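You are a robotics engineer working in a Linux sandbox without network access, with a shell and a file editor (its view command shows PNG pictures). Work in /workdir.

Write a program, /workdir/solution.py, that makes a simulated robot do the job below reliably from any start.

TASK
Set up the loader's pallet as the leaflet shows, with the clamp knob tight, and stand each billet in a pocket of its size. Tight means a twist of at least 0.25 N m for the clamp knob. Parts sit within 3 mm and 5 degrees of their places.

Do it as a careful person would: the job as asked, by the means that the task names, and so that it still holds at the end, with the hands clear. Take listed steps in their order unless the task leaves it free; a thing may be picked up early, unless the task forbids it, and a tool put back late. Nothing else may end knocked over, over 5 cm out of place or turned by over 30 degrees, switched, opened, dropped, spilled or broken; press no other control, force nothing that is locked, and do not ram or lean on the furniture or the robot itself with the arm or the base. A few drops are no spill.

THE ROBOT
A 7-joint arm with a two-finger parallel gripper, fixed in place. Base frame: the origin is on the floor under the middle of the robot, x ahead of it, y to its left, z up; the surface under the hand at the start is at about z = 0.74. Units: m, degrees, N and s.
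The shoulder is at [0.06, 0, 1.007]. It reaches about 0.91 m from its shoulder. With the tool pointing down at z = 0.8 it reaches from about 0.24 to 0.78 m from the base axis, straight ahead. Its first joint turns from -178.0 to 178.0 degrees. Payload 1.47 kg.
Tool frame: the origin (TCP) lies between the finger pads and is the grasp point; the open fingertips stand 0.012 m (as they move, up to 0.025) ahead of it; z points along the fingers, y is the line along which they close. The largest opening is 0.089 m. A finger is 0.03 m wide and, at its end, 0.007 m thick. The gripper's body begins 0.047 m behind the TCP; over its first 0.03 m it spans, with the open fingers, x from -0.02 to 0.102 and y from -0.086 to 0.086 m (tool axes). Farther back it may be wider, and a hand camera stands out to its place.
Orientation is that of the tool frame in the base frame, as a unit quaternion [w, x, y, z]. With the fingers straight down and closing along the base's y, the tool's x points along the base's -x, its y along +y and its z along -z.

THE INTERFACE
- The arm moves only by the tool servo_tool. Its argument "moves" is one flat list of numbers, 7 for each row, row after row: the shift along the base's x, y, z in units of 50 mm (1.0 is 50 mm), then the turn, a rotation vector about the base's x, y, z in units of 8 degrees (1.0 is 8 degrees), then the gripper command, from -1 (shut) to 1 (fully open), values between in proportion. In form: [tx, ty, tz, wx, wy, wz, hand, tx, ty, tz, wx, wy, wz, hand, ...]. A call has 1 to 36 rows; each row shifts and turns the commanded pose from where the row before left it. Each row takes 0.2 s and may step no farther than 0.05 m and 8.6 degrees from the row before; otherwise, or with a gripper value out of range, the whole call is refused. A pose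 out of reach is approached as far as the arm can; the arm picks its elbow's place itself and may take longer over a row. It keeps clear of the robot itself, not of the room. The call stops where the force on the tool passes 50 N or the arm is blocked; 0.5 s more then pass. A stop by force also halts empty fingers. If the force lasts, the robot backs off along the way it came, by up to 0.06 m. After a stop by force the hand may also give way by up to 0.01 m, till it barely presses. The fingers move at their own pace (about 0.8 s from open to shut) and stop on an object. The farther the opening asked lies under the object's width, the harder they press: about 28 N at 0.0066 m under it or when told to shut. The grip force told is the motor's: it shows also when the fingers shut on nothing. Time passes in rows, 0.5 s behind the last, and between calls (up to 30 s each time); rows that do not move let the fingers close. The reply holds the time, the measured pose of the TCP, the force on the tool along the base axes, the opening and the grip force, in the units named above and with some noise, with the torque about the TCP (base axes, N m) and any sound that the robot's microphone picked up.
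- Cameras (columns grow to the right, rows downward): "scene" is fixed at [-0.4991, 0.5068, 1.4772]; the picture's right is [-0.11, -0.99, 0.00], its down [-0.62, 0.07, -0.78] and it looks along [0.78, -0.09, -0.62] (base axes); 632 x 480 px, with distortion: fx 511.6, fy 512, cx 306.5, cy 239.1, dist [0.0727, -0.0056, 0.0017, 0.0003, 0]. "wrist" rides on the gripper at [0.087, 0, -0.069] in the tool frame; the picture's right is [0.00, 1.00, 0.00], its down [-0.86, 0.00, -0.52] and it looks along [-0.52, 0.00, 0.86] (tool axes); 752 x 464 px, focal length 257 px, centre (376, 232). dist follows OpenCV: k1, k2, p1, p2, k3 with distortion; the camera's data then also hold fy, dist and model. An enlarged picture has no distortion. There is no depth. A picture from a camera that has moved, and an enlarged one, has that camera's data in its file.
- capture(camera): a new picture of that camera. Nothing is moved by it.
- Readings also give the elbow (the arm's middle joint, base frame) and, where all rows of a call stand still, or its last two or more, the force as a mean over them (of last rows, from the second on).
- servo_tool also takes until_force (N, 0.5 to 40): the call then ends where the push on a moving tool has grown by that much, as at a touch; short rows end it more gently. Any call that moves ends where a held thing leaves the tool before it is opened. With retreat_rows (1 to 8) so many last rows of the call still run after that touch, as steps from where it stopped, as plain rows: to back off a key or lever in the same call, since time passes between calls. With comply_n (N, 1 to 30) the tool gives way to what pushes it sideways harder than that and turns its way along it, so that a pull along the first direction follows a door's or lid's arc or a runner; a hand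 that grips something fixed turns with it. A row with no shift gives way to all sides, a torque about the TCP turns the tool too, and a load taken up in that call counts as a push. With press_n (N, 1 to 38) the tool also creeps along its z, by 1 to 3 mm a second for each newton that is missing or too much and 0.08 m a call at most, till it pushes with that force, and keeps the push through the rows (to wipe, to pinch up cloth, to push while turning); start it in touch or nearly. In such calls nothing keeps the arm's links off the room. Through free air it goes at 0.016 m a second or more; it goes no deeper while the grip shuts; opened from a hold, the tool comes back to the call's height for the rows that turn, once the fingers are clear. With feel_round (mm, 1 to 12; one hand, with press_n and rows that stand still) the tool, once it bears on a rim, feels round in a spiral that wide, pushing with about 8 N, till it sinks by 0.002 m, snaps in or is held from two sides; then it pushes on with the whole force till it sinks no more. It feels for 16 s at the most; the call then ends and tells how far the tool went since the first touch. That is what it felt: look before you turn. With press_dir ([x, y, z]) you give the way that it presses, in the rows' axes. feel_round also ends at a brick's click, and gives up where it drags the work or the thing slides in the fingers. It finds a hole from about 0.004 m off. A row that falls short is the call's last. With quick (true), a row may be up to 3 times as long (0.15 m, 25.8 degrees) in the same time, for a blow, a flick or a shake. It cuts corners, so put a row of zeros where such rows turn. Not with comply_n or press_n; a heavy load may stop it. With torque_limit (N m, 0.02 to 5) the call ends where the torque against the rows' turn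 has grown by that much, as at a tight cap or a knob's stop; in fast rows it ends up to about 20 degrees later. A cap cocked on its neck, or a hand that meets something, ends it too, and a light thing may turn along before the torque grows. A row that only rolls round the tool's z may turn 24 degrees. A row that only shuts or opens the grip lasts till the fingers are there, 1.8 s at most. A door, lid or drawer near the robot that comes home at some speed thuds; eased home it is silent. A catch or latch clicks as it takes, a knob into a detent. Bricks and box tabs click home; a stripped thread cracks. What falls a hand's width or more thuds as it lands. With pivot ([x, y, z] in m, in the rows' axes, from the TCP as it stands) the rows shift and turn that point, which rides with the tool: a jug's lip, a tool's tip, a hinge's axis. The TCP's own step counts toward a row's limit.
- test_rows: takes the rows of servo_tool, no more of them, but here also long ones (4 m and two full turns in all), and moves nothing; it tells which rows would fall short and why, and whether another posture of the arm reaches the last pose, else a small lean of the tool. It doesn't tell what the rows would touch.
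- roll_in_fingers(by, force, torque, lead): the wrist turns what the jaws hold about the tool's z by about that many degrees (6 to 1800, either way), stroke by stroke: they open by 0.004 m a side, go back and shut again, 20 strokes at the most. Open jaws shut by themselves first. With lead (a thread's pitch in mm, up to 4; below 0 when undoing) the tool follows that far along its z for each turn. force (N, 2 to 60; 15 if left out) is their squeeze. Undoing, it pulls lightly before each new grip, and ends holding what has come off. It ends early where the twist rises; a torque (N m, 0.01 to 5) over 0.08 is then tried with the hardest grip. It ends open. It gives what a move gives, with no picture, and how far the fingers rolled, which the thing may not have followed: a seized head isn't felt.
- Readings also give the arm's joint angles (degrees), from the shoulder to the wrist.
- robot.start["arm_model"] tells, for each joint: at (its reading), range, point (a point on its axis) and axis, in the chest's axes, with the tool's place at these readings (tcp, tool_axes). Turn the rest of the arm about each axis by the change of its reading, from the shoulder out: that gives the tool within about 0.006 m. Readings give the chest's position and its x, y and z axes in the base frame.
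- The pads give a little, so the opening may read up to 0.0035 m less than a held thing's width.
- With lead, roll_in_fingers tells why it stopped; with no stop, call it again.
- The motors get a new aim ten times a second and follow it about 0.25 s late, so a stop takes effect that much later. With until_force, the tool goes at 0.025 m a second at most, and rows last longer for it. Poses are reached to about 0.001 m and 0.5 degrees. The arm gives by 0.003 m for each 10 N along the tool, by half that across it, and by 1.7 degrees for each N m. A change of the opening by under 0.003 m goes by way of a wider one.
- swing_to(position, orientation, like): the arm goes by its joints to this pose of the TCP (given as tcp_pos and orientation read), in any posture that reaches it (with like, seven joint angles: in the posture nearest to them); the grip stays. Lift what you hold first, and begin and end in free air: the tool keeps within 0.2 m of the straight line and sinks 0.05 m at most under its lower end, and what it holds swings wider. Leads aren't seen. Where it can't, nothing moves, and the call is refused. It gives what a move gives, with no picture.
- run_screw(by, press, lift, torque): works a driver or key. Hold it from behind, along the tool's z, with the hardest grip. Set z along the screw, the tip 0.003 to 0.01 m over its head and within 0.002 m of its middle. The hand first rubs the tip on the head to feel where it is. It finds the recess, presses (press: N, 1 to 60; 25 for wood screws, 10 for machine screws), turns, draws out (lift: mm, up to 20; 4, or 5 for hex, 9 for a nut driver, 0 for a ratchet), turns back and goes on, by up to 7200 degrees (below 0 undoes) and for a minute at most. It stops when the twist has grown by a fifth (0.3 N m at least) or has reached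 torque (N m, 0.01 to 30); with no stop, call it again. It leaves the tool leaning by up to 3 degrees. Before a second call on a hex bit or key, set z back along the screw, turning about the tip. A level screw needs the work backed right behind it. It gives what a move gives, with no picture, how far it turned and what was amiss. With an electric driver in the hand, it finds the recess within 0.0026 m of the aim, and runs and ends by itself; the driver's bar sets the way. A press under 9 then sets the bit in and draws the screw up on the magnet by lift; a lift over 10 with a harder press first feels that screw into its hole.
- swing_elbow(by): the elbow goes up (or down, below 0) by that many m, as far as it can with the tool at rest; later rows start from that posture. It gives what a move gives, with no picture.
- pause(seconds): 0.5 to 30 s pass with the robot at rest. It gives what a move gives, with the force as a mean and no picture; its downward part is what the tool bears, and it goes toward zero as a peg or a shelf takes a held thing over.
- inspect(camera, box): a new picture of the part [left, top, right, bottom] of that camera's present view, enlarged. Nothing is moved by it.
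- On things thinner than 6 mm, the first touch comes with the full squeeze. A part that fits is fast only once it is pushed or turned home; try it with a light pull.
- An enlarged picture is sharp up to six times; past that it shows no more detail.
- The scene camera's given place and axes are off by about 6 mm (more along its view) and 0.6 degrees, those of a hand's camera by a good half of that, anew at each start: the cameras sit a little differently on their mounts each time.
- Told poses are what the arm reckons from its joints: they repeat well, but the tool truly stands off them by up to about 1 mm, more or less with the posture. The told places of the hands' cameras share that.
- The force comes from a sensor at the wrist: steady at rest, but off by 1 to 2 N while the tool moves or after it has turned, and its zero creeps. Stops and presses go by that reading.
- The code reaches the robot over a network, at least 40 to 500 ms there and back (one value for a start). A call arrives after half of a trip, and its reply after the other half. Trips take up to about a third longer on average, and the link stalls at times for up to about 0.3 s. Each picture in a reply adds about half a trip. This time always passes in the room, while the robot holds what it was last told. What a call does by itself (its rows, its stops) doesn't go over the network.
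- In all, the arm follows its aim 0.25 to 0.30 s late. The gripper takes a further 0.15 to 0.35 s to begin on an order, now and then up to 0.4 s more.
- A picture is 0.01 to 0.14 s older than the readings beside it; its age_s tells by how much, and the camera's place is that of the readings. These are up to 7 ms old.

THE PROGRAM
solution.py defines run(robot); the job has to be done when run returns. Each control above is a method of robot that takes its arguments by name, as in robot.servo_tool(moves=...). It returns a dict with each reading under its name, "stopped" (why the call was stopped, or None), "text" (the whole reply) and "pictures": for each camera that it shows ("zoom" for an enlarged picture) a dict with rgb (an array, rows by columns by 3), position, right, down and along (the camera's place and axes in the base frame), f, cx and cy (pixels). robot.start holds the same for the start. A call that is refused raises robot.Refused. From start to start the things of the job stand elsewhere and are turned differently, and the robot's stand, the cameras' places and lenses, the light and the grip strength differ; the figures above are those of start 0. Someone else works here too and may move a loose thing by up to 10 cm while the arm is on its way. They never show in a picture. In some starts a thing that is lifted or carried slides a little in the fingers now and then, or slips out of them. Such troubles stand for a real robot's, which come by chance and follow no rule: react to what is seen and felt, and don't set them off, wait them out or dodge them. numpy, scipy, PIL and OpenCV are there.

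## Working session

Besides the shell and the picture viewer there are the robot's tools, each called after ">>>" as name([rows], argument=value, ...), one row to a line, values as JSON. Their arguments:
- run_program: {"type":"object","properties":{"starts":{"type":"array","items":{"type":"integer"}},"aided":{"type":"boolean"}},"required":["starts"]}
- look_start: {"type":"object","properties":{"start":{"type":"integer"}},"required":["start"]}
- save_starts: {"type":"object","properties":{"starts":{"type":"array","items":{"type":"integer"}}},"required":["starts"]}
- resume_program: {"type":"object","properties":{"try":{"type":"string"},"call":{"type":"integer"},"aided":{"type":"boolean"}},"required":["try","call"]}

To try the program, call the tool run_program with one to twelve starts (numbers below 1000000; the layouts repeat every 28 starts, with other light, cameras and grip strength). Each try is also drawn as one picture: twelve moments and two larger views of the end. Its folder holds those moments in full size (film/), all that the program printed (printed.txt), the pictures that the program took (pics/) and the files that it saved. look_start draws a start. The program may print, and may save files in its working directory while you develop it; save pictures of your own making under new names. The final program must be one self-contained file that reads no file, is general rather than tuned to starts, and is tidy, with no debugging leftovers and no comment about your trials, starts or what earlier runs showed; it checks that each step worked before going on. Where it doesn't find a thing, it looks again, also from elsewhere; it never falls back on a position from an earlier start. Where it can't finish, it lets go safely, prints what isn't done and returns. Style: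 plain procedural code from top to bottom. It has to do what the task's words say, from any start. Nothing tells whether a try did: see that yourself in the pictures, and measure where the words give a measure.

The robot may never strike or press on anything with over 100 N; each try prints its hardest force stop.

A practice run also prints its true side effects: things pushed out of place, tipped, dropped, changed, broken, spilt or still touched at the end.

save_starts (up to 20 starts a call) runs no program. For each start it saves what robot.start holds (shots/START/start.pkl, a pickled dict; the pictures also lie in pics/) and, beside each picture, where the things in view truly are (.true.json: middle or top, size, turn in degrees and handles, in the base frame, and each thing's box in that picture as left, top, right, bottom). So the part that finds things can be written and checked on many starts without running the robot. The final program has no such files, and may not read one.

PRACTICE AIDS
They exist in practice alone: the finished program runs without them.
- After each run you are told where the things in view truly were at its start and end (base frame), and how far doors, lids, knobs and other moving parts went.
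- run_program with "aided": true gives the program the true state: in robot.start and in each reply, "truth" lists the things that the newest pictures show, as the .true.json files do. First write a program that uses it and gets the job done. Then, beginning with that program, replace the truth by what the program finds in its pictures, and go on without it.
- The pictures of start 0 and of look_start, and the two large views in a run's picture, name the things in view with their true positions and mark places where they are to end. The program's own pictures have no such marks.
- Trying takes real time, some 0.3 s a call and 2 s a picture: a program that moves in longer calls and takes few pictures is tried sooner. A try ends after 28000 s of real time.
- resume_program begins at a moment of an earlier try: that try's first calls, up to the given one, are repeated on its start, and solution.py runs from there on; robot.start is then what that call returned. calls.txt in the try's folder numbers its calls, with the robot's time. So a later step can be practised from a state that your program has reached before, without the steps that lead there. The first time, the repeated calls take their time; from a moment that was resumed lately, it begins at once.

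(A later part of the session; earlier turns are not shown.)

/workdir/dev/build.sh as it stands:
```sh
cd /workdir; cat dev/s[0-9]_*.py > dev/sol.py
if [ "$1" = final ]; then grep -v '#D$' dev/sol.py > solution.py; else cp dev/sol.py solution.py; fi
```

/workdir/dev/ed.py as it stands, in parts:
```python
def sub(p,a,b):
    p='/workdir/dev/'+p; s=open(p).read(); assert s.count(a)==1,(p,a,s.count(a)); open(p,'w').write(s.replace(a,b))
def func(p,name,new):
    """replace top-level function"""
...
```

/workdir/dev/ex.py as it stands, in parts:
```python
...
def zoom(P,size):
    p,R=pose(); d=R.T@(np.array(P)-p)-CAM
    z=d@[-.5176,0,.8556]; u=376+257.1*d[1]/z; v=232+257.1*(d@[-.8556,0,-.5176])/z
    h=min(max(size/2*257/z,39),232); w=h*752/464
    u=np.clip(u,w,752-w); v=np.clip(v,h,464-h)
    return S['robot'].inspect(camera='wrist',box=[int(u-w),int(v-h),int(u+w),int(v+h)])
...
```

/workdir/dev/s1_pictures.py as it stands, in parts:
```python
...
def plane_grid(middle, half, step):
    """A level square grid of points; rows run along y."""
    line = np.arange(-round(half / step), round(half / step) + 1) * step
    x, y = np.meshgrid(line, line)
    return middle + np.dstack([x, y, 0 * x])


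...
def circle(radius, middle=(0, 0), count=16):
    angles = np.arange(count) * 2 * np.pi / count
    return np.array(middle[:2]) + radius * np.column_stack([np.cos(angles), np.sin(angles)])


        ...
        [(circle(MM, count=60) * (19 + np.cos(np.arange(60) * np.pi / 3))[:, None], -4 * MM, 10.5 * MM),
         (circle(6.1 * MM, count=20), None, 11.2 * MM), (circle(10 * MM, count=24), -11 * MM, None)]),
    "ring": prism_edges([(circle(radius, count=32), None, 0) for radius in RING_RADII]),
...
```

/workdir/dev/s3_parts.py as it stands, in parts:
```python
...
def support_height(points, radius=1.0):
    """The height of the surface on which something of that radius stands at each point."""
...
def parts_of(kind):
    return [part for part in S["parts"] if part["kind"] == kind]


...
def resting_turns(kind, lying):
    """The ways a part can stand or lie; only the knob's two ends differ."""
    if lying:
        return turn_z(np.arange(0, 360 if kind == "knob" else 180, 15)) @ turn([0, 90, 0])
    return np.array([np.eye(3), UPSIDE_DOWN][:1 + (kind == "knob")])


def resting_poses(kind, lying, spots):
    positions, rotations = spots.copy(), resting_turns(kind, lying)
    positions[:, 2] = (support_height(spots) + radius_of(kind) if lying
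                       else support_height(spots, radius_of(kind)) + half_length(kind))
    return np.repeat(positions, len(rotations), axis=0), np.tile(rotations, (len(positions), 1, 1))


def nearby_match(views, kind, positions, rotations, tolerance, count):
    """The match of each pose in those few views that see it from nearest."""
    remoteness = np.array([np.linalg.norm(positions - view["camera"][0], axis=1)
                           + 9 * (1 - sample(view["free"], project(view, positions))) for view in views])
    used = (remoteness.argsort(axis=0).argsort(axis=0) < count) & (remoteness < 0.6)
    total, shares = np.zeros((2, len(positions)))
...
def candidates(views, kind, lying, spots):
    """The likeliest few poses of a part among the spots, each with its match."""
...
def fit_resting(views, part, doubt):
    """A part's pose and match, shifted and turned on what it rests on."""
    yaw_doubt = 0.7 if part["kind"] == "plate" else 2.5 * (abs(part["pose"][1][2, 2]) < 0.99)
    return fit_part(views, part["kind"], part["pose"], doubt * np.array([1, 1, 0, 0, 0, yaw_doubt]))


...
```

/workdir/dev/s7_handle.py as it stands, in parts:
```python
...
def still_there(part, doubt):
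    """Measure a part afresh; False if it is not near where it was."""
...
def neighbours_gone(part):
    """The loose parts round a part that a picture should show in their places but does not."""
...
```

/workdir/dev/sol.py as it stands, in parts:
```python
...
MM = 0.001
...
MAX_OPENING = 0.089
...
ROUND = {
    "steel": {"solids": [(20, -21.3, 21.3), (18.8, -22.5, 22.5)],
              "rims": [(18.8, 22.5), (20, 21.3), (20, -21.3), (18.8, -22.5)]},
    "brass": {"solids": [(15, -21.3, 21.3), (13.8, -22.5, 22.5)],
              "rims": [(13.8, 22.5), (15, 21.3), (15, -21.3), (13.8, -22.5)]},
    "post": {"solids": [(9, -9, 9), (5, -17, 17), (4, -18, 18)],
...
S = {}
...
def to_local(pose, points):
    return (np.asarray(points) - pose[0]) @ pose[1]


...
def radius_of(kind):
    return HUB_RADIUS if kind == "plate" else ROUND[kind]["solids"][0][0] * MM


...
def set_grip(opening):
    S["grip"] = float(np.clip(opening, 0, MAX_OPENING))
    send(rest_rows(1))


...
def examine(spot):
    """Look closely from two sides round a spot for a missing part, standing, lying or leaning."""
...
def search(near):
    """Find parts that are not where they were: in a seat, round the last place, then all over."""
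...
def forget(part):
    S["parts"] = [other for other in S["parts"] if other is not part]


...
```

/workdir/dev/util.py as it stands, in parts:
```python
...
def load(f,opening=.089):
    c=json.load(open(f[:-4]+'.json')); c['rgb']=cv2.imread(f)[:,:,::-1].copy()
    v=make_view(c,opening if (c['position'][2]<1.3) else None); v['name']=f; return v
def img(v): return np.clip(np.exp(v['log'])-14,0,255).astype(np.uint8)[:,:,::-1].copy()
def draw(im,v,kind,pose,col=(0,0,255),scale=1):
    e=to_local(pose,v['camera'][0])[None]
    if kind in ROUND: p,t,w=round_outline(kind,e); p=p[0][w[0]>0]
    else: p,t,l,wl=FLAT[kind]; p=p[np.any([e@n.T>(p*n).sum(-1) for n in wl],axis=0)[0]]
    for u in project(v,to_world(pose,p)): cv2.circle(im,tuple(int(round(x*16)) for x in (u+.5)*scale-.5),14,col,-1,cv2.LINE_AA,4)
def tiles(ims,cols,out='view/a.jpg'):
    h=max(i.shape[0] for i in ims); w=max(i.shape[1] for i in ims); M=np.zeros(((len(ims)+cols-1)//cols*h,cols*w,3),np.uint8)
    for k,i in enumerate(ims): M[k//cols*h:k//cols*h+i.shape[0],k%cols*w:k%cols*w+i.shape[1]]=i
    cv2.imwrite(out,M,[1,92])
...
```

```bash
cd /workdir; cat dev/s6_plan.py dev/s7_handle.py
```

```text
# ---------------------------------------------------------------- planning grasps

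SPINS = turn_z(np.arange(0, 360, 15))
HOVER_HEIGHT = 0.1


def grip_pose(kind, pitch, aside, along):
    """A part's pose in the tool frame, pitched about the line on which the fingers close.

    The point that far along its axis (mm) lies that far aside from the fingertips' middle.
    """
    rotation = turn([0, pitch, 0]) @ UPSIDE_DOWN
    return (aside * MM, 0, tip_length(2 * radius_of(kind))) - along * MM * rotation[:, 2], rotation


def grips(part, target):
    """Poses in the fingers that could take a part to a target, each with a cost, the cheapest first."""
    kind = part["kind"]
    low, high = GRIP[kind]
    tilts = [angle_between(pose[1][:, 2], UP) for pose in (part["pose"], target)]
    if min(tilts) > 60 and max(tilts) < 120:
        poses = [shifted(grip_pose(kind, pitch, aside, 0), -min(radius_of(kind) - rise * MM, 0.02) * UP)
                 for pitch in (90, -90) for aside in range(-16, 17, 4) for rise in (2.8, 4.5, 6)]
    else:
        steep = max(tilts) - min(tilts) > 60
        pitches = np.array((32, 38, 45, 52, 58) if steep else (12, 24, 35, 45))
        pitches = np.r_[[0] * (not steep), pitches, -pitches] + 180 * (max(tilts) > 120 and kind == "knob")
        poses = [grip_pose(kind, *values) for values in itertools.product(
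            pitches, np.arange(-12, 13, 1.5 if steep else 3), np.arange(low + 1, high, 1 if high < 12 and steep else 2))]
    line, options = np.arange(low + 0.25, high, 0.5), []
    for position, rotation in poses:
        x, _, z = (position / MM + np.outer(line, rotation[:, 2])).T
        touching = (np.abs(x) < 14.5) & (np.abs(z + 18.5 - tip_length(2 * radius_of(kind)) / MM) < 18)
        if touching.sum() >= 11:
            cost = 60 / min(touching.sum(), 30) + 0.15 * abs(x[touching].mean())
            cost += 0.05 * np.degrees(np.arcsin(abs(rotation[0, 2])))
            cost += 0.1 * WEIGHT[kind] * abs(line[touching].mean()) * (max(tilts) > 60)
            options.append((cost, (position, rotation)))
    return sorted(options, key=lambda option: option[0])


def finger_points(kind, gap):
    """The hand open by a gap round a part, together with its fingertips once shut."""
    width = 2 * radius_of(kind)
    return np.vstack([hand_points(width + gap)] + [skin(piece, 8 * MM) for piece in hand_pieces(width)[0:4:3]])


def holding_poses(pose, in_hand, points, solids, margin=1.8 * MM):
    """The tool poses that hold a part at a pose, all round its axis, and what each costs."""
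    rotations = pose[1] @ SPINS @ in_hand[1].T
    positions = pose[0] - rotations @ in_hand[0]
    poses, costs = list(zip(positions, rotations)), np.full(len(SPINS), np.inf)
    raised = positions + max(S["table"] + HOVER_HEIGHT - pose[0][2], 0) * UP
    tips = points[points[:, 2] > points[:, 2].max() - 3 * MM]
    usable = np.flatnonzero((np.abs(rotations[:, 2, 1]) < 0.4) & (rotations[:, 2, 2] < -0.45)
                            & (positions[:, 2] + (rotations[:, 2] @ points.T).min(axis=1) > S["table"] + margin))
    for test in (lambda k: clearances([poses[n] for n in k], tips, solids) > margin,
                 lambda k: within_reach((positions[k], rotations[k])) & within_reach((raised[k], rotations[k])),
                 lambda k: clearances([poses[n] for n in k], points, solids) > margin):
        usable = usable[test(usable)] if len(usable) else usable
    if len(usable):
        room = clearances([shifted(poses[k], 7 * MM * UP) for k in usable], points, solids)
        roll, outward, _ = stance((positions[usable], rotations[usable]))
        costs[usable] = (0.6 * np.maximum(8.5 - room / MM, 0) + 0.005 * np.abs(roll) + 0.04 * np.maximum(outward - 35, 0)
                         + 50 * np.maximum(stretch((positions[usable], rotations[usable])) - 0.6, 0))
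    return poses, costs


def plan_grasps(part, target):
    """Tool poses, with finger gaps, that take a part so that it can be set down at a target; the best first."""
    kind, solids = part["kind"], obstacles(part)
    own = solids_of(kind, part["pose"])[:kind == "plate"]
    ends = [part["pose"]]
    if kind not in ("plate", "knob") and not upright(part):
        ends.append((part["pose"][0], part["pose"][1] @ UPSIDE_DOWN))
    gaps = [(14 * MM, 0, finger_points(kind, 14 * MM)), (8 * MM, 2, finger_points(kind, 8 * MM))]
    plans = []
    for cost, in_hand in grips(part, target):
        if len(plans) > 5 and cost + 1 > plans[0][0]:
            break
        setting = None
        for end, (gap, extra, points) in itertools.product(ends, gaps):
            poses, taking = holding_poses(end, in_hand, points, solids + own)
            if setting is None and np.isfinite(taking).any():
                setting = holding_poses(target, in_hand, gaps[1][2], solids, 2.6 * MM)[1]
                # The plate keeps its turn in the fingers, and shows best with its length across the picture.
                setting = setting + np.abs(SPINS[:, 0, 0]) if kind == "plate" else setting.min()
            if setting is not None:
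                totals = cost + extra + taking + setting
                plans += [(totals[k], poses[k], gap) for k in np.argsort(totals)[:4] if np.isfinite(totals[k])]
        plans.sort(key=lambda plan: plan[0])
    log("plans", kind, len(plans), *([plans[0][0], stance(plans[0][1]), plans[0][2]*1000, to_local(plans[0][1], part["pose"][0]) * 1000] if plans else []))  #D
    return [plan[1:] for plan in plans[:12]]


def plan_setting(part, target):
    """Tool poses that set the held part down at a target, or just above it; the best first."""
    kind = part["kind"]
    poses, costs = holding_poses(shifted(target, (5 if kind == "post" else 2) * MM * UP), S["in_hand"],
                                 finger_points(kind, 8 * MM), obstacles(part))
    if kind == "plate":
        return poses[:1]
    costs += 0.004 * np.abs(stance(tool())[0] - [stance(pose)[0] for pose in poses])
    return [poses[k] for k in np.argsort(costs) if np.isfinite(costs[k])]


def free_spot(part, rotations, in_hand):
    """A pose on bare bench, turned in one of the given ways, where that grip on the part has room."""
    kind, solids = part["kind"], obstacles(part)
    spots = plane_grid(np.zeros(3), 0.42, 0.03).reshape(-1, 3)
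    spots = to_world(S["bench"], spots[np.abs(spots[:, 1]) < (0.07 if kind == "plate" else 0.16)])
    rise = half_length(kind) if abs(rotations[0][2, 2]) > 0.5 else radius_of(kind)
    poses = [(spot + rise * UP, rotation) for spot in spots for rotation in rotations]
    outline, points = part_points(kind), finger_points(kind, 14 * MM)
    room = distance_to(solids, np.array([to_world(pose, outline) for pose in poses])).min(axis=1)
    places = np.array([pose[0] for pose in poses])
    costs = (-100 * np.minimum(room, 0.05) + 99 * (room < 0.008) + 2 * flat_distance(places, part["pose"][0])
             + 50 * np.maximum(np.abs(flat_distance(places, SHOULDER) - 0.52) - 0.12, 0))
    best = np.argsort(costs)[:25 * len(rotations)]
    hand = [min(holding_poses(poses[k], in_hand, points, solids)[1].min(), 20) for k in best]
    return poses[best[np.argmin(costs[best] + hand)]]


def standing_spot(part, in_hand=None):
    """A free place where the part can stand the right way up, and be taken again from above."""
    kind = part["kind"]
    rotations = turn_z(np.arange(45, 360, 45)) @ S["base"][1] if kind == "plate" else [np.eye(3)]
    return free_spot(part, rotations, in_hand or grip_pose(kind, 0, 0, GRIP[kind][0] + 4))


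def better_places(part):
    """Places that bring a part a stage nearer to standing upright in easy reach, the best first.

    A quarter turn takes a grasp that leans one way and a release that leans the other way.
    """
    kind = part["kind"]
    leaning = grip_pose(kind, -38, 4, GRIP[kind][0] + 8)
    if part["pose"][1][2, 2] > -0.5 or kind != "knob":
        yield standing_spot(part, None if upright(part) else leaning)
    if not upright(part) and kind != "plate":
        yield free_spot(part, resting_turns("knob", True)[::2], leaning)
    if part["pose"][1][2, 2] < -0.5 and kind == "knob":
        yield free_spot(part, [UPSIDE_DOWN], grip_pose(kind, 180, 0, 6))


# ---------------------------------------------------------------- picking up

def above(pose, height):
    return shifted(pose, height * UP)


def forget(part):
    S["parts"] = [other for other in S["parts"] if other is not part]


def look_at(part):
    if part["kind"] == "plate":
        return look()
    return look_closely(part["pose"][0], 0.03 + 2.6 * half_length(part["kind"]))


def still_there(part, doubt):
    """Measure a part afresh; False if it is not near where it was."""
    pose, match = fit_resting([look_at(part)], part, doubt)
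    log("  seen", part["kind"], match, (pose[0] - part["pose"][0]) * 1000)  #D
    if match < np.clip(0.75 * part["match"], 0.38, 0.52):
        return False
    part["pose"] = pose
    return True


def neighbours_gone(part):
    """The loose parts round a part that a picture should show in their places but does not."""
    near = [other for other in loose_parts() if other is not part
            and flat_distance(other["pose"][0], part["pose"][0]) < (0.3 if other["kind"] == "plate" else 0.16)]
    view, gone = look() if near else None, []
    for other in near:
        match, share = outline_match(view, other["kind"], other["pose"][0][None], other["pose"][1][None], 2 * MM)
        sight = np.linspace(other["pose"][0], view["camera"][0], 60)
        if share[0] > 0.7 and distance_to(obstacles(other), sight).min() > 8 * MM and match[0] < 0.25:
            gone.append(other)
        if share[0] > 0.7 and match[0] < 0.35: log("  neighbour", other["kind"], match[0], share[0], distance_to(obstacles(other), sight).min() * 1000)  #D
    return gone


def holding(part):
    return -5 * MM < S["reading"]["opening"] - 2 * radius_of(part["kind"]) < 2.5 * MM


def settle(goal):
    """Take out what is left of the way to a goal."""
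    for _ in range(2):
        position, rotation = tool()
        if np.linalg.norm(position - goal[0]) > 0.25 * MM or np.linalg.norm(turn_of(rotation @ goal[1].T)) > 0.15:
            move(goal, pace=0.3)


def hover_height(part, pose):
    """How far above its hold on a part the empty hand comes and goes."""
    return max(S["table"] + HOVER_HEIGHT - to_world(pose, part_points(part["kind"]))[:, 2].min(), 0.07) - 15 * MM


def carry_height(part, pose):
    """How far above a pose a part is carried: clear of all that stands on the bench, but with no long way to fall."""
    wanted = HOVER_HEIGHT if part["kind"] == "plate" else 0.065
    return max(S["table"] + wanted - to_world(pose, part_points(part["kind"]))[:, 2].min(), 0.042)


def reach_for(part, plans):
    """Put the open fingers round a part by one of the plans; False if things are not as they were known."""
    kind, planned = part["kind"], part["pose"]
    height = hover_height(part, planned)
    if abs(S["reading"]["joint angles"][4]) > 90:
        go_home()
    for grasp, gap in plans:
        if reachable([above(grasp, height), grasp]):
            break
    else:
        return False
    S["grip"] = min(2 * radius_of(kind) + gap + 16 * MM, MAX_OPENING)
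    if not travel(above(grasp, height)):
        return False
    gone = neighbours_gone(part) + [part] * (not still_there(part, 2.5))
    for other in gone:
        forget(other)
    if gone:
        search(planned[0])
    if gone or np.linalg.norm(part["pose"][0] - planned[0]) > 4 * MM:
        return False

    S["grip"], measured = 2 * radius_of(kind) + gap, part["pose"]
    axis = 0 if kind == "plate" else 2
    correction = turn(shortest_turn(planned[1][:, axis], measured[1][:, axis]))
    grasp = measured[0] + correction @ (grasp[0] - planned[0]), correction @ grasp[1]
    move(above(grasp, 0.055))
    if not (move(grasp, pace=0.1, until_force=6) and still_there(part, 1.2)
            and np.linalg.norm(part["pose"][0] - measured[0]) < 2.5 * MM):
        move(above(tool(), height))
        return False
    settle(shifted(grasp, (part["pose"][0] - measured[0]) * (1, 1, 0)))
    return True


def pick_up(part, plans):
    """Take a part and lift it clear; False if it was not taken."""
    if not reach_for(part, plans):
        return False
    set_grip(0)
    log("  shut", S["reading"]["opening"] * 1000, S["reading"]["finger_force"], np.array(S["reading"]["ft_force"]))  #D
    lifted = above(tool(), carry_height(part, part["pose"]))
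    if not holding(part):
        lose(part)
        return False
    # Closing centres the part and lays its axis along the pads.
    position, rotation = compose(inverse(tool()), part["pose"])
    if rotation[2, 2] > 0.3 and part["kind"] != "knob":
        rotation = rotation @ UPSIDE_DOWN
    S["in_hand"] = position * (1, 0, 1), turn(shortest_turn(rotation[:, 2], unit(rotation[:, 2] * (1, 0, 1)))) @ rotation
    S["held"] = part
    if move(above(tool(), 12 * MM), pace=0.15) or holding(part):
        move(lifted, pace=0.5)
    return True


# ---------------------------------------------------------------- setting down

def let_go(part, rise):
    """Open the fingers a little and go straight up."""
    set_grip(2 * radius_of(part["kind"]) + 8 * MM)
    send(rest_rows(2))
    S["held"] = None
    move(above(tool(), rise), pace=0.6)


def measure_in_hand(part):
    """See how the part sits in the fingers; False if it does not show there."""
    kind = part["kind"]
    part["pose"] = expected = compose(tool(), S["in_hand"])
    views, flat = [look_at(part)], float(kind == "plate")
    pose, match = fit_part(views, kind, expected, (1, 0.4, 0.8, 0.5 * flat, 1.5, flat), tool()[1], not flat)
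    if match < 0.6:
        slid, better = fit_part(views, kind, expected, (4, 0.5, 5, flat, 9, 6 * flat), tool()[1], not flat)
        if better > match + 0.05:
            pose, match = slid, better
    log("  in hand", match, (pose[0] - part["pose"][0]) @ tool()[1] * 1000, turn_of(pose[1] @ part["pose"][1].T) @ tool()[1])  #D
    # One picture tells distance poorly, so a small change of distance alone is not believed.
    ray = unit(pose[0] - views[0]["camera"][0])
    pose = shifted(pose, -ray * np.clip((pose[0] - expected[0]) @ ray, -MM, MM) * (1 - flat))
    if match > 0.35:
        S["in_hand"] = compose(inverse(tool()), pose)
    return match > 0.35


def aim(part, target):
    """The tool pose nearest to the present one that has the held part at the target."""
    position, rotation = S["in_hand"]
    now = tool()[1]
    if part["kind"] == "plate":
        now = target[1] @ rotation.T
    else:
        now = turn(shortest_turn(now @ rotation[:, 2], target[1][:, 2])) @ now
    return target[0] - now @ position, now


def lower(part, goal, force):
    """Go straight down to a goal's height or till the part bears, and end with no push on it."""
    step, start = 1.2 * MM, tool()[0][2]
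    count = max(int(np.ceil((start - goal[0][2]) / step)), 0)
    if send([[0, 0, -step / 0.05, 0, 0, 0, -1]] * count + rest_rows(1), until_force=force + WEIGHT[part["kind"]]):
        strain = tool()[0][2] - (start - count * step)
        if strain > 1.5 * MM:
            send([[0, 0, min(strain - MM, 0.02) / 0.05, 0, 0, 0, -1]] + rest_rows(1))


def feel_for_hole(width):
    """Let the held part feel round on a rim, in a spiral so many mm wide, until it sinks in."""
    if send(rest_rows(6), press_n=9, press_dir=[0, 0, -1], feel_round=width):
        # Where it ran its full time the push is still on; a stop by touch takes it off.
        send([[0, 0, -0.02, 0, 0, 0, -1]] * 4, until_force=1)


def line_up(part, target, height):
    """Bring the held part exactly over the target at a height; False if it is lost."""
    if holding(part):
        move(above(aim(part, target), height + 5 * MM), pace=0.3, until_force=6 + WEIGHT[part["kind"]])
    if not (holding(part) and measure_in_hand(part)):
        return False
    move(above(aim(part, target), height), pace=0.2)
    settle(above(aim(part, target), height))
    return holding(part)


def seat(part, target, entries):
    """Lower the held part to the target, past the heights at which it has to enter something."""
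    for attempt in range(3):
        for entry in entries[-1:] if attempt else entries:
            if not line_up(part, target, entry + 4 * MM):
                return False
        goal = aim(part, target)
        # Where the fingertips would touch down first, a post is let slide the last bit by itself.
        room = clearances([above(goal, k * MM) for k in range(5)], finger_points(part["kind"], 8 * MM), obstacles(part))
        short = np.count_nonzero(room < 1.2 * MM) * MM
        deepest = above(goal, short if short else -9 * MM)
        enough = THREAD_START + 3 * MM if part["kind"] == "knob" else short + 2.2 * MM
        log("  hanging", np.array(S["reading"]["ft_force"]), (tool()[0] - goal[0]) * 1000, "short", short * 1000)  #D
        # Gently at first, then harder if it has begun to enter, then by feel if it is still at the rim.
        for way in ("gently", "harder", "by feel"):
            depth = entries[-1] - (tool()[0][2] - goal[0][2])
            if way == "gently" or way == "harder" and depth > 1.2 * MM:
                lower(part, deepest, 5 if way == "gently" else 12)
                log("  lowered", way, (tool()[0] - goal[0]) * 1000, np.array(S["reading"]["ft_force"]), np.array(S["reading"]["moment"]))  #D
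            elif way == "by feel" and entries[-1] > 0 and depth < 4.5 * MM:
                feel_for_hole(4 if attempt or depth < 1.2 * MM else 2)
                log("  felt", (tool()[0] - goal[0]) * 1000)  #D
            if tool()[0][2] - goal[0][2] < enough or not holding(part):
                return holding(part)
    return False


def carry(part, target):
    """Carry the held part to above a target; False if there is no way or it is lost."""
    height = carry_height(part, target)
    for goal in plan_setting(part, target)[:8] if holding(part) else []:
        if reachable([above(goal, height), goal]):
            if DROPS.get(part["kind"]): share = DROPS[part["kind"]].pop(0); mid = between(tool(), above(goal, height), [share])[0]; travel(above(mid, 0.03), pace=0.5); set_grip(0.07); set_grip(0); log("DROPPED"); return False  #D
            return travel(above(goal, height), pace=0.5) and holding(part)
    return False


def lose(part):
    """Give up the hold on a part that is gone or out of control, and look for it."""
    place = tool()[0]
    log("LOST", part["kind"], S["reading"]["opening"] * 1000, place)  #D
    let_go(part, 0.06)
    forget(part)
    search(place)


def put_aside(part, spot):
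    """Stand the held part on the bench; False if it was lost on the way."""
    if not (carry(part, spot) and seat(part, spot, [0])):
        if holding(part) and measure_in_hand(part):
            lower(part, shifted(tool(), (S["table"] + 0.02 - tool()[0][2]) * UP), 5)
        lose(part)
        return False
    let_go(part, hover_height(part, spot))
    part["pose"] = spot
    return True


# ---------------------------------------------------------------- checking and tightening

def seen_at(part, target, views):
    """Whether close views show the part upright at the target."""
    spread = (1, 1, 1, 0.7, 0.7, 0.5) if part["kind"] == "plate" else (1, 1, 1, 1.5, 1.5, 0)
    pose, match = fit_part(views, part["kind"], target, spread)
    log("  check", part["kind"], match, (pose[0] - target[0]) * 1000, angle_between(pose[1][:, 2], UP))  #D
    return (match > 0.38 and np.linalg.norm(pose[0] - target[0]) < 2.8 * MM
            and angle_between(pose[1][:, 2], UP) < (1 if part["kind"] == "plate" else 4.5))


def surround_knob(knob, target):
    """Put the fingers squarely round the knob on the stud; its height above its seat, or None if it is not there."""
    view = look_closely(target[0] + 4 * MM * UP, 0.08)
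    pose, match = fit_part([view], "knob", above(target, 4 * MM), (0.5, 0.5, 4, 0, 0, 0))
    log("  knob", match, (pose[0] - target[0]) * 1000)  #D
    if match < 0.45:
        return None
    height = pose[0][2] - target[0][2]
    S["in_hand"] = grip_pose("knob", 0, 0, GRIP["knob"][0] + 1)
    goal = aim(knob, above(target, height))
    if not arrived(goal, 2.5 * MM):
        log("  ! regrip", (tool()[0] - goal[0]) * 1000)  #D
        set_grip(2 * radius_of("knob") + 8 * MM)
        move(goal, pace=0.1, until_force=6)
    return height


def roll(angle, torque):
    """Turn the knob with the fingers; whether that ended on the twist asked for."""
    raise_elbow()
    reply = call("roll_in_fingers", by=angle, force=15, torque=torque, lead=np.copysign(THREAD_PITCH, angle))
    S["grip"] = reply["opening"]
    log("  rolled", reply.get("fingers rolled"), reply.get("strokes"), reply["joint angles"])  #D
    return "torque" in (reply["stopped"] or "")


def screw_down(knob, target):
    """Run the knob down the stud and tighten it; False if it does not end tight on the plate."""
    heights, resists = [np.inf, np.inf], False
    for _ in range(9):
        height = surround_knob(knob, target)
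        if height is None or resists or height > heights[-2] - MM:
            break
        heights.append(height)
        resists = roll(1080, 0.35)
    if height is None or height > 2 * MM:
        return False
    # A weak grip slides before the higher twists are reached; the lowest is still above what is asked.
    return any(roll(60, torque) for torque in (0.43, 0.36, 0.3))


def unscrew(knob, target):
    """Take a knob that did not run down properly off the stud again."""
    for _ in range(3):
        if surround_knob(knob, target) is not None:
            roll(-1080, 0.6)
    set_grip(0)
    S["held"] = knob
    if holding(knob) and move(above(tool(), 0.04), pace=0.1, until_force=8):
        put_aside(knob, standing_spot(knob))
    else:
        lose(knob)
```

```bash
cd /workdir; cat dev/s9_run.py; cat dev/t9.py dev/util.py dev/ed.py dev/odd.sh
```

```text
# ---------------------------------------------------------------- the job

# The leaflet's steps: the part, its seat about the base's top and the heights at which it enters something.
STEPS = ([("post", bush + 9 * MM * UP, [9 * MM]) for bush in BUSHES]
         + [("plate", PLATE_SEAT * UP, [STUD_TOP - PLATE_SEAT, 9 * MM]),
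            ("knob", (PLATE_SEAT + HUB_TOP + 11 * MM) * UP, [STUD_TOP - PLATE_SEAT - HUB_TOP])]
         + [(kind, pocket + 22.5 * MM * UP, [PLATE_SEAT + PLATE_SIZE[2]]) for kind in POCKETS for pocket in POCKETS[kind]])
NAMES = {"post": "support post", "plate": "grid plate", "knob": "clamp knob", "steel": "steel billet", "brass": "brass billet"}


def seat_of(step):
    return compose(S["base"], (STEPS[step][1], np.eye(3)))


def open_steps():
    return [step for step in range(len(STEPS)) if all(part.get("step") != step for part in S["parts"])]


def pallet_outline():
    """What shows of the pallet, and where: the plate once it is on, else the base's rings."""
    plates = [part for part in parts_of("plate") if "step" in part]
    return ("plate", plates[0]["pose"]) if plates else ("rings", S["base"])


def follow_pallet(views, guess, spread):
    """Measure the pallet, which can slide on the bench; False if it is not near the guess."""
    kind, known = pallet_outline()
    for view, part in itertools.product(views, S["parts"]):
        if part["kind"] in ROUND:
            pose = compose(tool(), S["in_hand"]) if part is S["held"] else part["pose"]
            paint(view["free"], view, to_world(pose, 1.05 * part_points(part["kind"])), 0)
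    pose = fit(views, kind, guess, spread)[0]
    match, share = np.hstack([outline_match(view, kind, pose[0][None], pose[1][None], 0.4 * MM) for view in views])
    log("  pallet", float(match @ share / (share.sum() + 1e-6)), share, (pose[0] - known[0])[:2] * 1000, wrap(heading(pose[1][:, 0]) - heading(known[1][:, 0])))  #D
    if share.sum() < 0.08 or match @ share < 0.5 * share.sum():
        return False
    S["base"] = compose(pose, compose(inverse(known), S["base"]))
    for part in S["parts"]:
        if "step" in part:
            part["pose"] = seat_of(part["step"])
    return True


def seat_shows(step):
    """Measure the pallet close to a step's seat; False if it does not show there."""
    known = pallet_outline()[1]
    view = look_closely(seat_of(step)[0] * (1, 1, 0) + known[0][2] * UP, 0.06 if STEPS[step][0] == "post" else 0.12)
    return follow_pallet([view], known, (1.2, 1.2, 0, 0, 0, 0))


def find_pallet():
    """Look from above for a pallet that does not show in its place."""
    kind, known = pallet_outline()
    views = [look() for roll_angle in (0, 50, -50) if travel(viewpoint(known[0], 0.33, roll_angle, 15))]
    for view in views:
        guess = find_base(view) if kind == "rings" else find_plate([view], known[0][2])
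        if guess is not None and follow_pallet(views, above(guess, known[0][2] - guess[0][2]), (3, 3, 0, 0, 0, 1.5)):
            return


def gap_between(part, other):
    return distance_to(solids_of(other["kind"], other["pose"]), to_world(part["pose"], part_points(part["kind"]))).min()


def move_aside(part):
    """Take a part to a better place on the bench; False if there is no way to take it."""
    for spot in better_places(part):
        plans = plan_grasps(part, spot)
        log("ASIDE", part["kind"], to_local(S["bench"], spot[0]) * 1000, spot[1][:, 2])  #D
        if plans:
            if pick_up(part, plans):
                put_aside(part, spot)
            return True
    return False


def make_way(step):
    """Move aside a loose part that lies where a step's part is to go; False if there is none."""
    kind = STEPS[step][0]
    for other in loose_parts():
        heights = (0, -0.01, 0.02) if kind == "plate" else (0, 0.02)
        if (other["kind"] != kind or other["kind"] in POCKETS and not upright(other)) and any(
                gap_between(other, {"kind": kind, "pose": above(seat_of(step), height)}) < 2 * MM for height in heights):
            return move_aside(other)
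    return False


def confirm(part):
    """Look at an installed part from other sides; if it is not in its seat, find where it is."""
    views = []
    for roll_angle in (50, -50, 0):
        travel(viewpoint(part["pose"][0], 0.2, roll_angle, 0))
        views.append(look_at(part))
        if seen_at(part, part["pose"], views):
            return
    log("NOT SEATED", part["kind"])  #D
    forget(part)
    search(part["pose"][0])


def finish(part, step):
    """With the fingers round a part that is in its seat: tighten it if it is the knob, let go and check."""
    target = seat_of(step)
    if part["kind"] == "knob" and not screw_down(part, target):
        return unscrew(part, target)
    let_go(part, hover_height(part, target))
    part.update(pose=target, step=step)
    if not seen_at(part, part["pose"], [look_at(part)]):
        confirm(part)


def install(part, step):
    """Bring the held part into its seat, or else back to the bench."""
    carried = carry(part, seat_of(step))
    if carried and part["kind"] != "plate" and not seat_shows(step):
        find_pallet()
        carried = carry(part, seat_of(step))
    if carried and seat(part, seat_of(step), STEPS[step][2]):
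        return finish(part, step)
    if holding(part):
        move(above(tool(), carry_height(part, compose(tool(), S["in_hand"]))), pace=0.4)
    put_aside(part, standing_spot(part, S["in_hand"]))


def work_on(step):
    """One go at a step: install a part for it, or else improve the situation."""
    kind, target = STEPS[step][0], seat_of(step)
    parts = sorted((part for part in loose_parts() if part["kind"] == kind),
                   key=lambda part: flat_distance(part["pose"][0], target[0]) + (not upright(part))
                   + max(flat_distance(part["pose"][0], SHOULDER) - 0.7, 0) * 5)
    offset = parts[0]["pose"][0] - target[0] if parts else UP
    if np.linalg.norm(offset * (1, 1, 0.25 if kind == "knob" else 1)) < 2.8 * MM and upright(parts[0]):
        if reach_for(parts[0], plan_grasps(parts[0], target)):
            finish(parts[0], step)
        return
    if make_way(step):
        return
    for part in parts:
        plans = plan_grasps(part, target) if upright(part) else []
        if plans:
            if pick_up(part, plans):
                install(part, step)
            return
    # None can go straight to the seat: stand one in a better place, or take away what hems it in.
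    for part in parts:
        around = [other for other in loose_parts() if other is not part and gap_between(part, other) < 0.04]
        if any(move_aside(thing) for thing in [part] + sorted(around, key=lambda other: gap_between(part, other))):
            return
    for part in parts:
        forget(part)


def check_pallet():
    """With the hand clear, see that the knob and the billets are all still in place."""
    set_grip(MAX_OPENING)
    travel(viewpoint(S["base"][0], 0.3, 0, 26))
    view = look_closely(S["base"][0], 0.3)
    for part in [part for part in S["parts"] if part["kind"] not in ("post", "plate")]:
        log("  final", part["kind"], fit_resting([view], part, 0.8)[1])  #D
        if fit_resting([view], part, 0.8)[1] < 0.42:
            confirm(part)


def do_job():
    """Work through the steps in the leaflet's order, with several goes at each."""
    goes = [0] * len(STEPS)
    while open_steps():
        # A billet that will not go in does not hold up the others; any other step does.
        steps = [step for step in open_steps() if goes[step] < 10]
        if not steps or steps[0] != open_steps()[0] and STEPS[open_steps()[0]][0] not in POCKETS:
            return
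        step = steps[0]
        if goes[step] > 2:
            go_home()
            find_pallet()
        goes[step] += 1
        if all(part["kind"] != STEPS[step][0] for part in loose_parts()):
            goes[step] += 3
            search(seat_of(step)[0])
        import pickle; pickle.dump({k: v for k, v in S.items() if k not in ("robot", "reading")}, open(f"state{S['calls']}.pkl", "wb"))  #D
        log("STEP", step, STEPS[step][0], "go", goes[step], S["reading"]["joint angles"])  #D
        work_on(step)
        if not open_steps():
            check_pallet()


def withdraw():
    """Put down whatever is still held and take the hand clear."""
    if S["held"] is not None:
        lower(S["held"], above(tool(), S["table"] + 0.02 - tool()[0][2]), 5)
        let_go(S["held"], 0.05)
    move(above(tool(), max(0, S["table"] + 0.22 - tool()[0][2])))
    set_grip(MAX_OPENING)


def run(robot):
    np.set_printoptions(precision=2, suppress=True, linewidth=200)  #D
    S.clear()
    S.update(robot=robot, reading=robot.start, first=robot.start.get("pictures"), grip=MAX_OPENING, held=None, parts=[],
             mount=(np.zeros(3), np.eye(3)), table=NOMINAL_TABLE, leaflet=None, holder=None)
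    if RESUME: import pickle; S.update(pickle.load(open(RESUME, "rb"))); do_job(); withdraw(); print(open_steps()); return  #D
    try:
        if survey():
            do_job()
        else:
            print("The pallet base was not found.")
    except robot.Refused as refusal:
        print("The robot refused a call:", refusal)
    withdraw()
    if open_steps():
        print("Not done:", ", ".join(NAMES[STEPS[step][0]] for step in open_steps()))
    else:
        print("The pallet is set up.")
DROPS = {"plate": [0.3], "knob": [0.5]}  #D
RESUME = None  #D
from util import *
import sys,os
os.chdir('/workdir')
ims=[]
for run,st in (('runs/021_start1',180),('runs/021_start6',203)):
    S.update(pickle.load(open(run+f'/state{st}.pkl','rb')))
    k=parts_of('knob')[0]
    print(to_local(S['bench'],k['pose'][0])*1000, k['pose'][1][:,2],k['match'])
    fs=sorted(glob.glob(run+'/pics/*zoom.png'))[-3:]
    print(fs)
    for f in fs[-2:]:
        v=load(f,.06); im=img(v); im=np.clip(255*(im/255.)**.6,0,255).astype(np.uint8)
        pose=(k['pose'][0],UPSIDE_DOWN)
        p,m=fit_part([v],'knob',pose,(2.5,2.5,0,0,0,0)); print(m,(p[0]-pose[0])*1000)
        draw(im,v,'lobes',p); ims.append(im)
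tiles(ims,2)
import sol,pickle,json,glob,time,numpy as np,cv2
from sol import *
np.set_printoptions(precision=2,suppress=True,linewidth=200)
def load(f,opening=.089):
    c=json.load(open(f[:-4]+'.json')); c['rgb']=cv2.imread(f)[:,:,::-1].copy()
    v=make_view(c,opening if (c['position'][2]<1.3) else None); v['name']=f; return v
def img(v): return np.clip(np.exp(v['log'])-14,0,255).astype(np.uint8)[:,:,::-1].copy()
def draw(im,v,kind,pose,col=(0,0,255),scale=1):
    e=to_local(pose,v['camera'][0])[None]
    if kind in ROUND: p,t,w=round_outline(kind,e); p=p[0][w[0]>0]
    else: p,t,l,wl=FLAT[kind]; p=p[np.any([e@n.T>(p*n).sum(-1) for n in wl],axis=0)[0]]
    for u in project(v,to_world(pose,p)): cv2.circle(im,tuple(int(round(x*16)) for x in (u+.5)*scale-.5),14,col,-1,cv2.LINE_AA,4)
def tiles(ims,cols,out='view/a.jpg'):
    h=max(i.shape[0] for i in ims); w=max(i.shape[1] for i in ims); M=np.zeros(((len(ims)+cols-1)//cols*h,cols*w,3),np.uint8)
    for k,i in enumerate(ims): M[k//cols*h:k//cols*h+i.shape[0],k%cols*w:k%cols*w+i.shape[1]]=i
    cv2.imwrite(out,M,[1,92])
KIND={'support post':'post','steel billet':'steel','brass billet':'brass','clamp knob':'knob','grid plate':'plate'}
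def sub(p,a,b):
    p='/workdir/dev/'+p; s=open(p).read(); assert s.count(a)==1,(p,a,s.count(a)); open(p,'w').write(s.replace(a,b))
def func(p,name,new):
    """replace top-level function"""
    import re
    p='/workdir/dev/'+p; s=open(p).read()
    m=re.search(r'^def '+name+r'\(.*?(?=^\S|\Z)',s,re.S|re.M) 
    start=m.start(); rest=s[start:].split('\n'); n=1
    while n<len(rest) and (not rest[n] or rest[n][0] in ' \t'): n+=1
    end=start+len('\n'.join(rest[:n]))+1
    open(p,'w').write(s[:start]+(new.strip('\n')+'\n\n\n' if new else '')+s[end:])
# only the unusual lines of the logs
for r in "$@"; do echo "== $r"; grep -E "!|LOST|SHORT|UNREACH|ASIDE|NOT SEATED|go [2-9]|examine|neighbour|felt|missing \['|plans [a-z]* 0|(seen [a-z]*|in hand|check [a-z]*) 0\.[0-4]" $r/log.txt | grep -v "twist at the wrist rose\|it sank and bears" | cut -c1-${W:-200} | head -${N:-25}; done
```

```bash
cd /workdir/dev; cat > /tmp/e1.py <<'EOF'
from ed import *
func('s3_parts.py','resting_poses','''
def resting_poses(kind, lying, spots):
    """Every way in which a part rests at the spots; a knob's hub may reach down into a pocket."""
    rotations = resting_turns(kind, lying)
    positions = np.repeat(spots[:, None], len(rotations), axis=1)
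    if lying:
        positions[..., 2] = support_height(positions) + radius_of(kind)
    else:
        positions[..., 2] = np.max([support_height(positions, radius * MM) + np.where(rotations[:, 2, 2] > 0, -low, high) * MM
                                    for radius, low, high in ROUND[kind]["solids"]], axis=0)
    return positions.reshape(-1, 3), np.tile(rotations, (len(spots), 1, 1))
''')
sub('s1_pictures.py','''(circle(6.1 * MM, count=20), None, 11.2 * MM), (circle(10 * MM, count=24), -11 * MM, None)]),''',
'''(circle(6.1 * MM, count=20), None, 11.2 * MM), (circle(6.1 * MM, count=20), -11 * MM, None),
         (circle(10 * MM, count=24), -11 * MM, None)]),''')
EOF
PYTHONPATH=$PYTHONPATH:. python /tmp/e1.py 2>&1 || (cp /tmp/e1.py e1.py; python e1.py; rm e1.py); sh build.sh; cd dev 2>/dev/null; cat > /workdir/dev/t9.py <<'EOF'
from util import *
import sys,os
os.chdir('/workdir')
ims=[]
for run,st in (('runs/021_start1',180),('runs/021_start6',203)):
    S.update(pickle.load(open(run+f'/state{st}.pkl','rb')))
    k=parts_of('knob')[0]; forget(k)
    print(to_local(S['bench'],k['pose'][0])*1000, k['pose'][1][:,2],k['match'])
    fs=sorted(glob.glob(run+'/pics/*zoom.png'))[-2:]
    views=[load(f,.06) for f in fs]
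    spots = plane_grid(k['pose'][0], 0.036, 3 * MM).reshape(-1, 3)
    found=[p for lying in (False,True) for p in candidates(views,'knob',lying,spots)]
    found=sorted(found,key=lambda p:-p['match'])[:6]
    for p in found:
        m0=p['match']; p['pose'],p['match']=fit_resting(views,p,2); print(round(m0,2),round(p['match'],2),to_local(S['bench'],p['pose'][0])*1000,p['pose'][1][:,2])
    best=max(found,key=lambda p:p['match'])
    for v in views:
        im=img(v); im=np.clip(255*(im/255.)**.6,0,255).astype(np.uint8)
        draw(im,v,'lobes',best['pose']); ims.append(im)
tiles(ims,2)
EOF
cd /workdir/dev; python t9.py
```

```text
[106.59 -37.42  50.6 ] [0. 0. 1.] 0.5516633895760769
0.8 0.84 [106.22 -38.31  43.6 ] [0. 0. 1.]
0.43 0.2 [106.65 -22.7   58.9 ] [0.43 0.9  0.09]
0.41 0.21 [104.15 -22.86  50.6 ] [0. 0. 1.]
0.36 0.25 [128.03 -14.85  58.9 ] [ 0.73 -0.69 -0.  ]
0.35 0.32 [ 81.69 -19.74  58.9 ] [-0.53  0.85 -0.01]
0.34 0.24 [106.02 -31.68  58.9 ] [0.68 0.68 0.27]
[  65. -137.   11.] [0. 0. 1.] 0.6829614705477135
0.85 0.76 [  65.43 -137.18   11.  ] [ 0.  0. -1.]
0.48 0.25 [  62.93 -136.42   19.3 ] [ 0.94 -0.33 -0.04]
0.43 0.34 [  67.85 -122.22   19.3 ] [-0.29  0.96  0.02]
0.37 0.28 [  36.48 -128.32   19.3 ] [0.14 0.99 0.02]
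0.35 0.17 [  26.54 -135.4    11.  ] [ 0.  0. -1.]
0.34 0.28 [  64.64 -147.77   19.3 ] [ 1.   -0.09  0.01]
```

View /workdir/view/a.jpg

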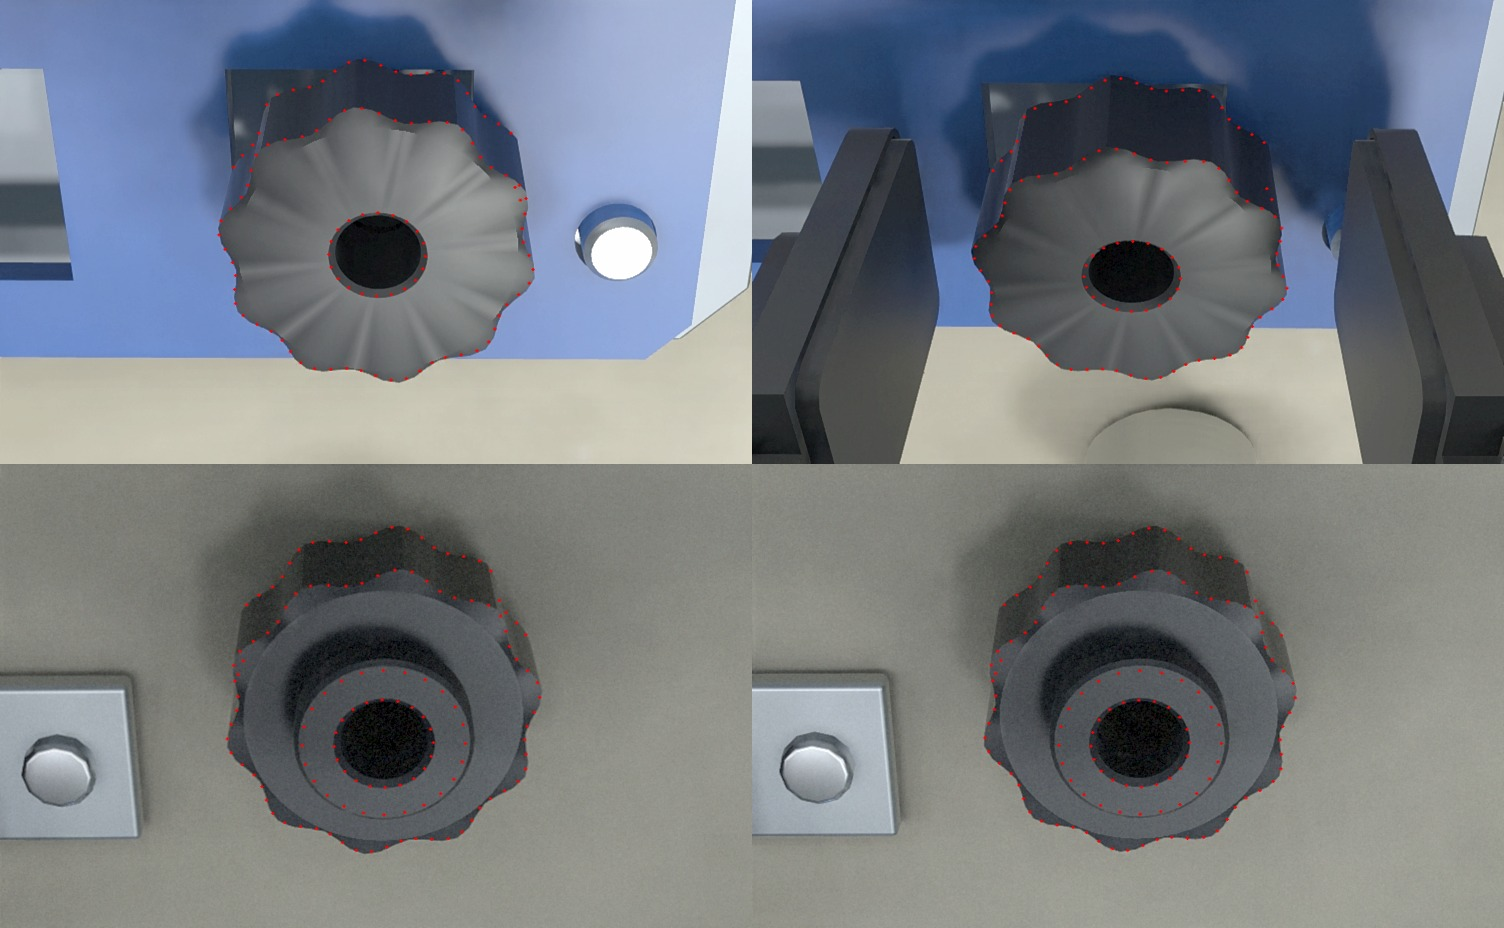

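```bash
cd /workdir/dev; cat > e1.py <<'EOF'
from ed import *
sub('s1_pictures.py','''(circle(6.1 * MM, count=20), None, 11.2 * MM), (circle(6.1 * MM, count=20), -11 * MM, None),
         (circle(10 * MM, count=24), -11 * MM, None)]),''',
'''(circle(6.1 * MM, count=20), None, 11.2 * MM), (circle(6.1 * MM, count=20), -11 * MM, None),
         (circle(10.7 * MM, count=24), -11 * MM, None), (circle(17.4 * MM, count=32), -4.3 * MM, None)]),''')
sub('s7_handle.py','''    gone = neighbours_gone(part) + [part] * (not still_there(part, 2.5))
    for other in gone:
        forget(other)
    if gone:
        search(planned[0])
''','''    gone = neighbours_gone(part) + [part] * (not still_there(part, 2.5))
    for other in gone:
        forget(other)
    if gone:
        set_grip(MAX_OPENING)
        examine(gone[-1]["pose"][0])
        search(planned[0])
''')
sub('s9_run.py','''DROPS = {"plate": [0.3], "knob": [0.5]}  #D
RESUME = None''','''DROPS = {}  #D
RESUME = "/workdir/runs/021_start6/state203.pkl"''')
EOF
python e1.py; sh build.sh; python t9.py | head -12; grep -n "RESUME" s9_run.py; tail -3 ../runs/021_start6/calls.txt | cut -c1-200; grep -n "^203\|^ *203" ../runs/021_start6/calls.txt | cut -c1-200; grep -h "seen knob" ../runs/02[01]*/log.txt | awk '{print $5}' | sort | uniq -c
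```

```text
[106.59 -37.42  50.6 ] [0. 0. 1.] 0.5516633895760769
0.8 0.84 [106.22 -38.31  43.6 ] [0. 0. 1.]
0.43 0.2 [106.65 -22.7   58.9 ] [0.43 0.9  0.09]
0.41 0.21 [104.15 -22.86  50.6 ] [0. 0. 1.]
0.36 0.32 [125.96 -15.71  58.9 ] [ 0.81 -0.59  0.02]
0.35 0.28 [ 85.66 -32.92  58.9 ] [-0.54  0.84  0.  ]
0.34 0.24 [106.02 -31.68  58.9 ] [0.68 0.68 0.27]
[  65. -137.   11.] [0. 0. 1.] 0.6829614705477135
0.85 0.86 [  65.44 -137.25   11.  ] [ 0.  0. -1.]
0.48 0.25 [  62.93 -136.42   19.3 ] [ 0.94 -0.33 -0.04]
0.43 0.31 [  67.3  -120.45   19.3 ] [-0.29  0.96  0.03]
0.37 0.28 [  31.5  -134.23   19.3 ] [0.15 0.99 0.04]
201:    if RESUME: import pickle; S.update(pickle.load(open(RESUME, "rb"))); do_job(); withdraw(); print(open_steps()); return  #D
215:RESUME = "/workdir/runs/021_start6/state203.pkl"  #D
358 479.0 s capture
359 480.6 s servo_tool
360 481.5 s servo_tool
203:203 297.7 s capture
      1 0.27
      1 0.28
      2 0.30
      1 0.31
      1 0.38
      1 0.40
      1 0.41
      2 0.42
      6 0.43
      6 0.44
      1 0.45
      1 0.78
      3 0.79
      2 0.80
      1 0.81
      3 0.83
      1 0.84
      3 0.85
      3 0.86
      1 0.87
      4 0.88
      1 0.89
      4 0.90
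      1 0.91
      2 0.92
```

>>> resume_program(try="021_start6", call=203, aided=true)

```text
start 6: the program ran to its end; ended at 777 s after 242 calls; force stops 0; side effects: none; picture: runs/022_start6/film.png
truly, at the start (base frame, m): support post middle [0.564, 0.316, 0.758], turned 91.0 degrees; support post middle [0.367, 0.279, 0.758], turned 62.0 degrees; support post middle [0.358, -0.174, 0.758], turned -82.0 degrees; grid plate middle [0.554, 0.442, 0.752], turned 8.0 degrees; steel billet middle [0.515, -0.198, 0.762], turned -122.0 degrees; steel billet middle [0.341, -0.062, 0.762], turned 165.0 degrees; steel billet middle [0.517, -0.371, 0.762], turned -37.0 degrees; steel billet middle [0.438, -0.183, 0.762], turned -100.0 degrees; brass billet middle [0.421, -0.107, 0.762], turned 156.0 degrees; brass billet middle [0.393, -0.239, 0.762], turned 94.0 degrees; brass billet middle [0.668, -0.03, 0.762], turned 37.0 degrees; brass billet middle [0.646, -0.262, 0.762], turned -86.0 degrees; clamp knob middle [0.363, 0.008, 0.751], turned -12.0 degrees; pallet base middle [0.545, 0.1, 0.777], turned -90.0 degrees; leaflet middle [0.827, -0.018, 0.873], turned -88.0 degrees
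truly, at the end (base frame, m): support post middle [0.545, 0.239, 0.765], turned 91.0 degrees; support post middle [0.5, -0.039, 0.765], turned 16.0 degrees; support post middle [0.59, -0.039, 0.765], turned -53.0 degrees; grid plate middle [0.545, 0.1, 0.786], turned -90.0 degrees; steel billet middle [0.515, -0.198, 0.762], turned -122.0 degrees; steel billet middle [0.341, -0.062, 0.762], turned 165.0 degrees; steel billet middle [0.517, -0.371, 0.762], turned -37.0 degrees; steel billet middle [0.438, -0.183, 0.762], turned -100.0 degrees; brass billet middle [0.421, -0.107, 0.762], turned 156.0 degrees; brass billet middle [0.393, -0.239, 0.762], turned 94.0 degrees; brass billet middle [0.668, -0.03, 0.762], turned 37.0 degrees; brass billet middle [0.646, -0.262, 0.762], turned -86.0 degrees; clamp knob middle [0.582, -0.151, 0.76], turned -60.0 degrees; leaflet middle [0.827, -0.018, 0.873], turned -88.0 degrees; pallet base middle [0.545, 0.1, 0.777], turned -90.0 degrees
[4, 5, 6, 7, 8, 9, 10, 11, 12]
```

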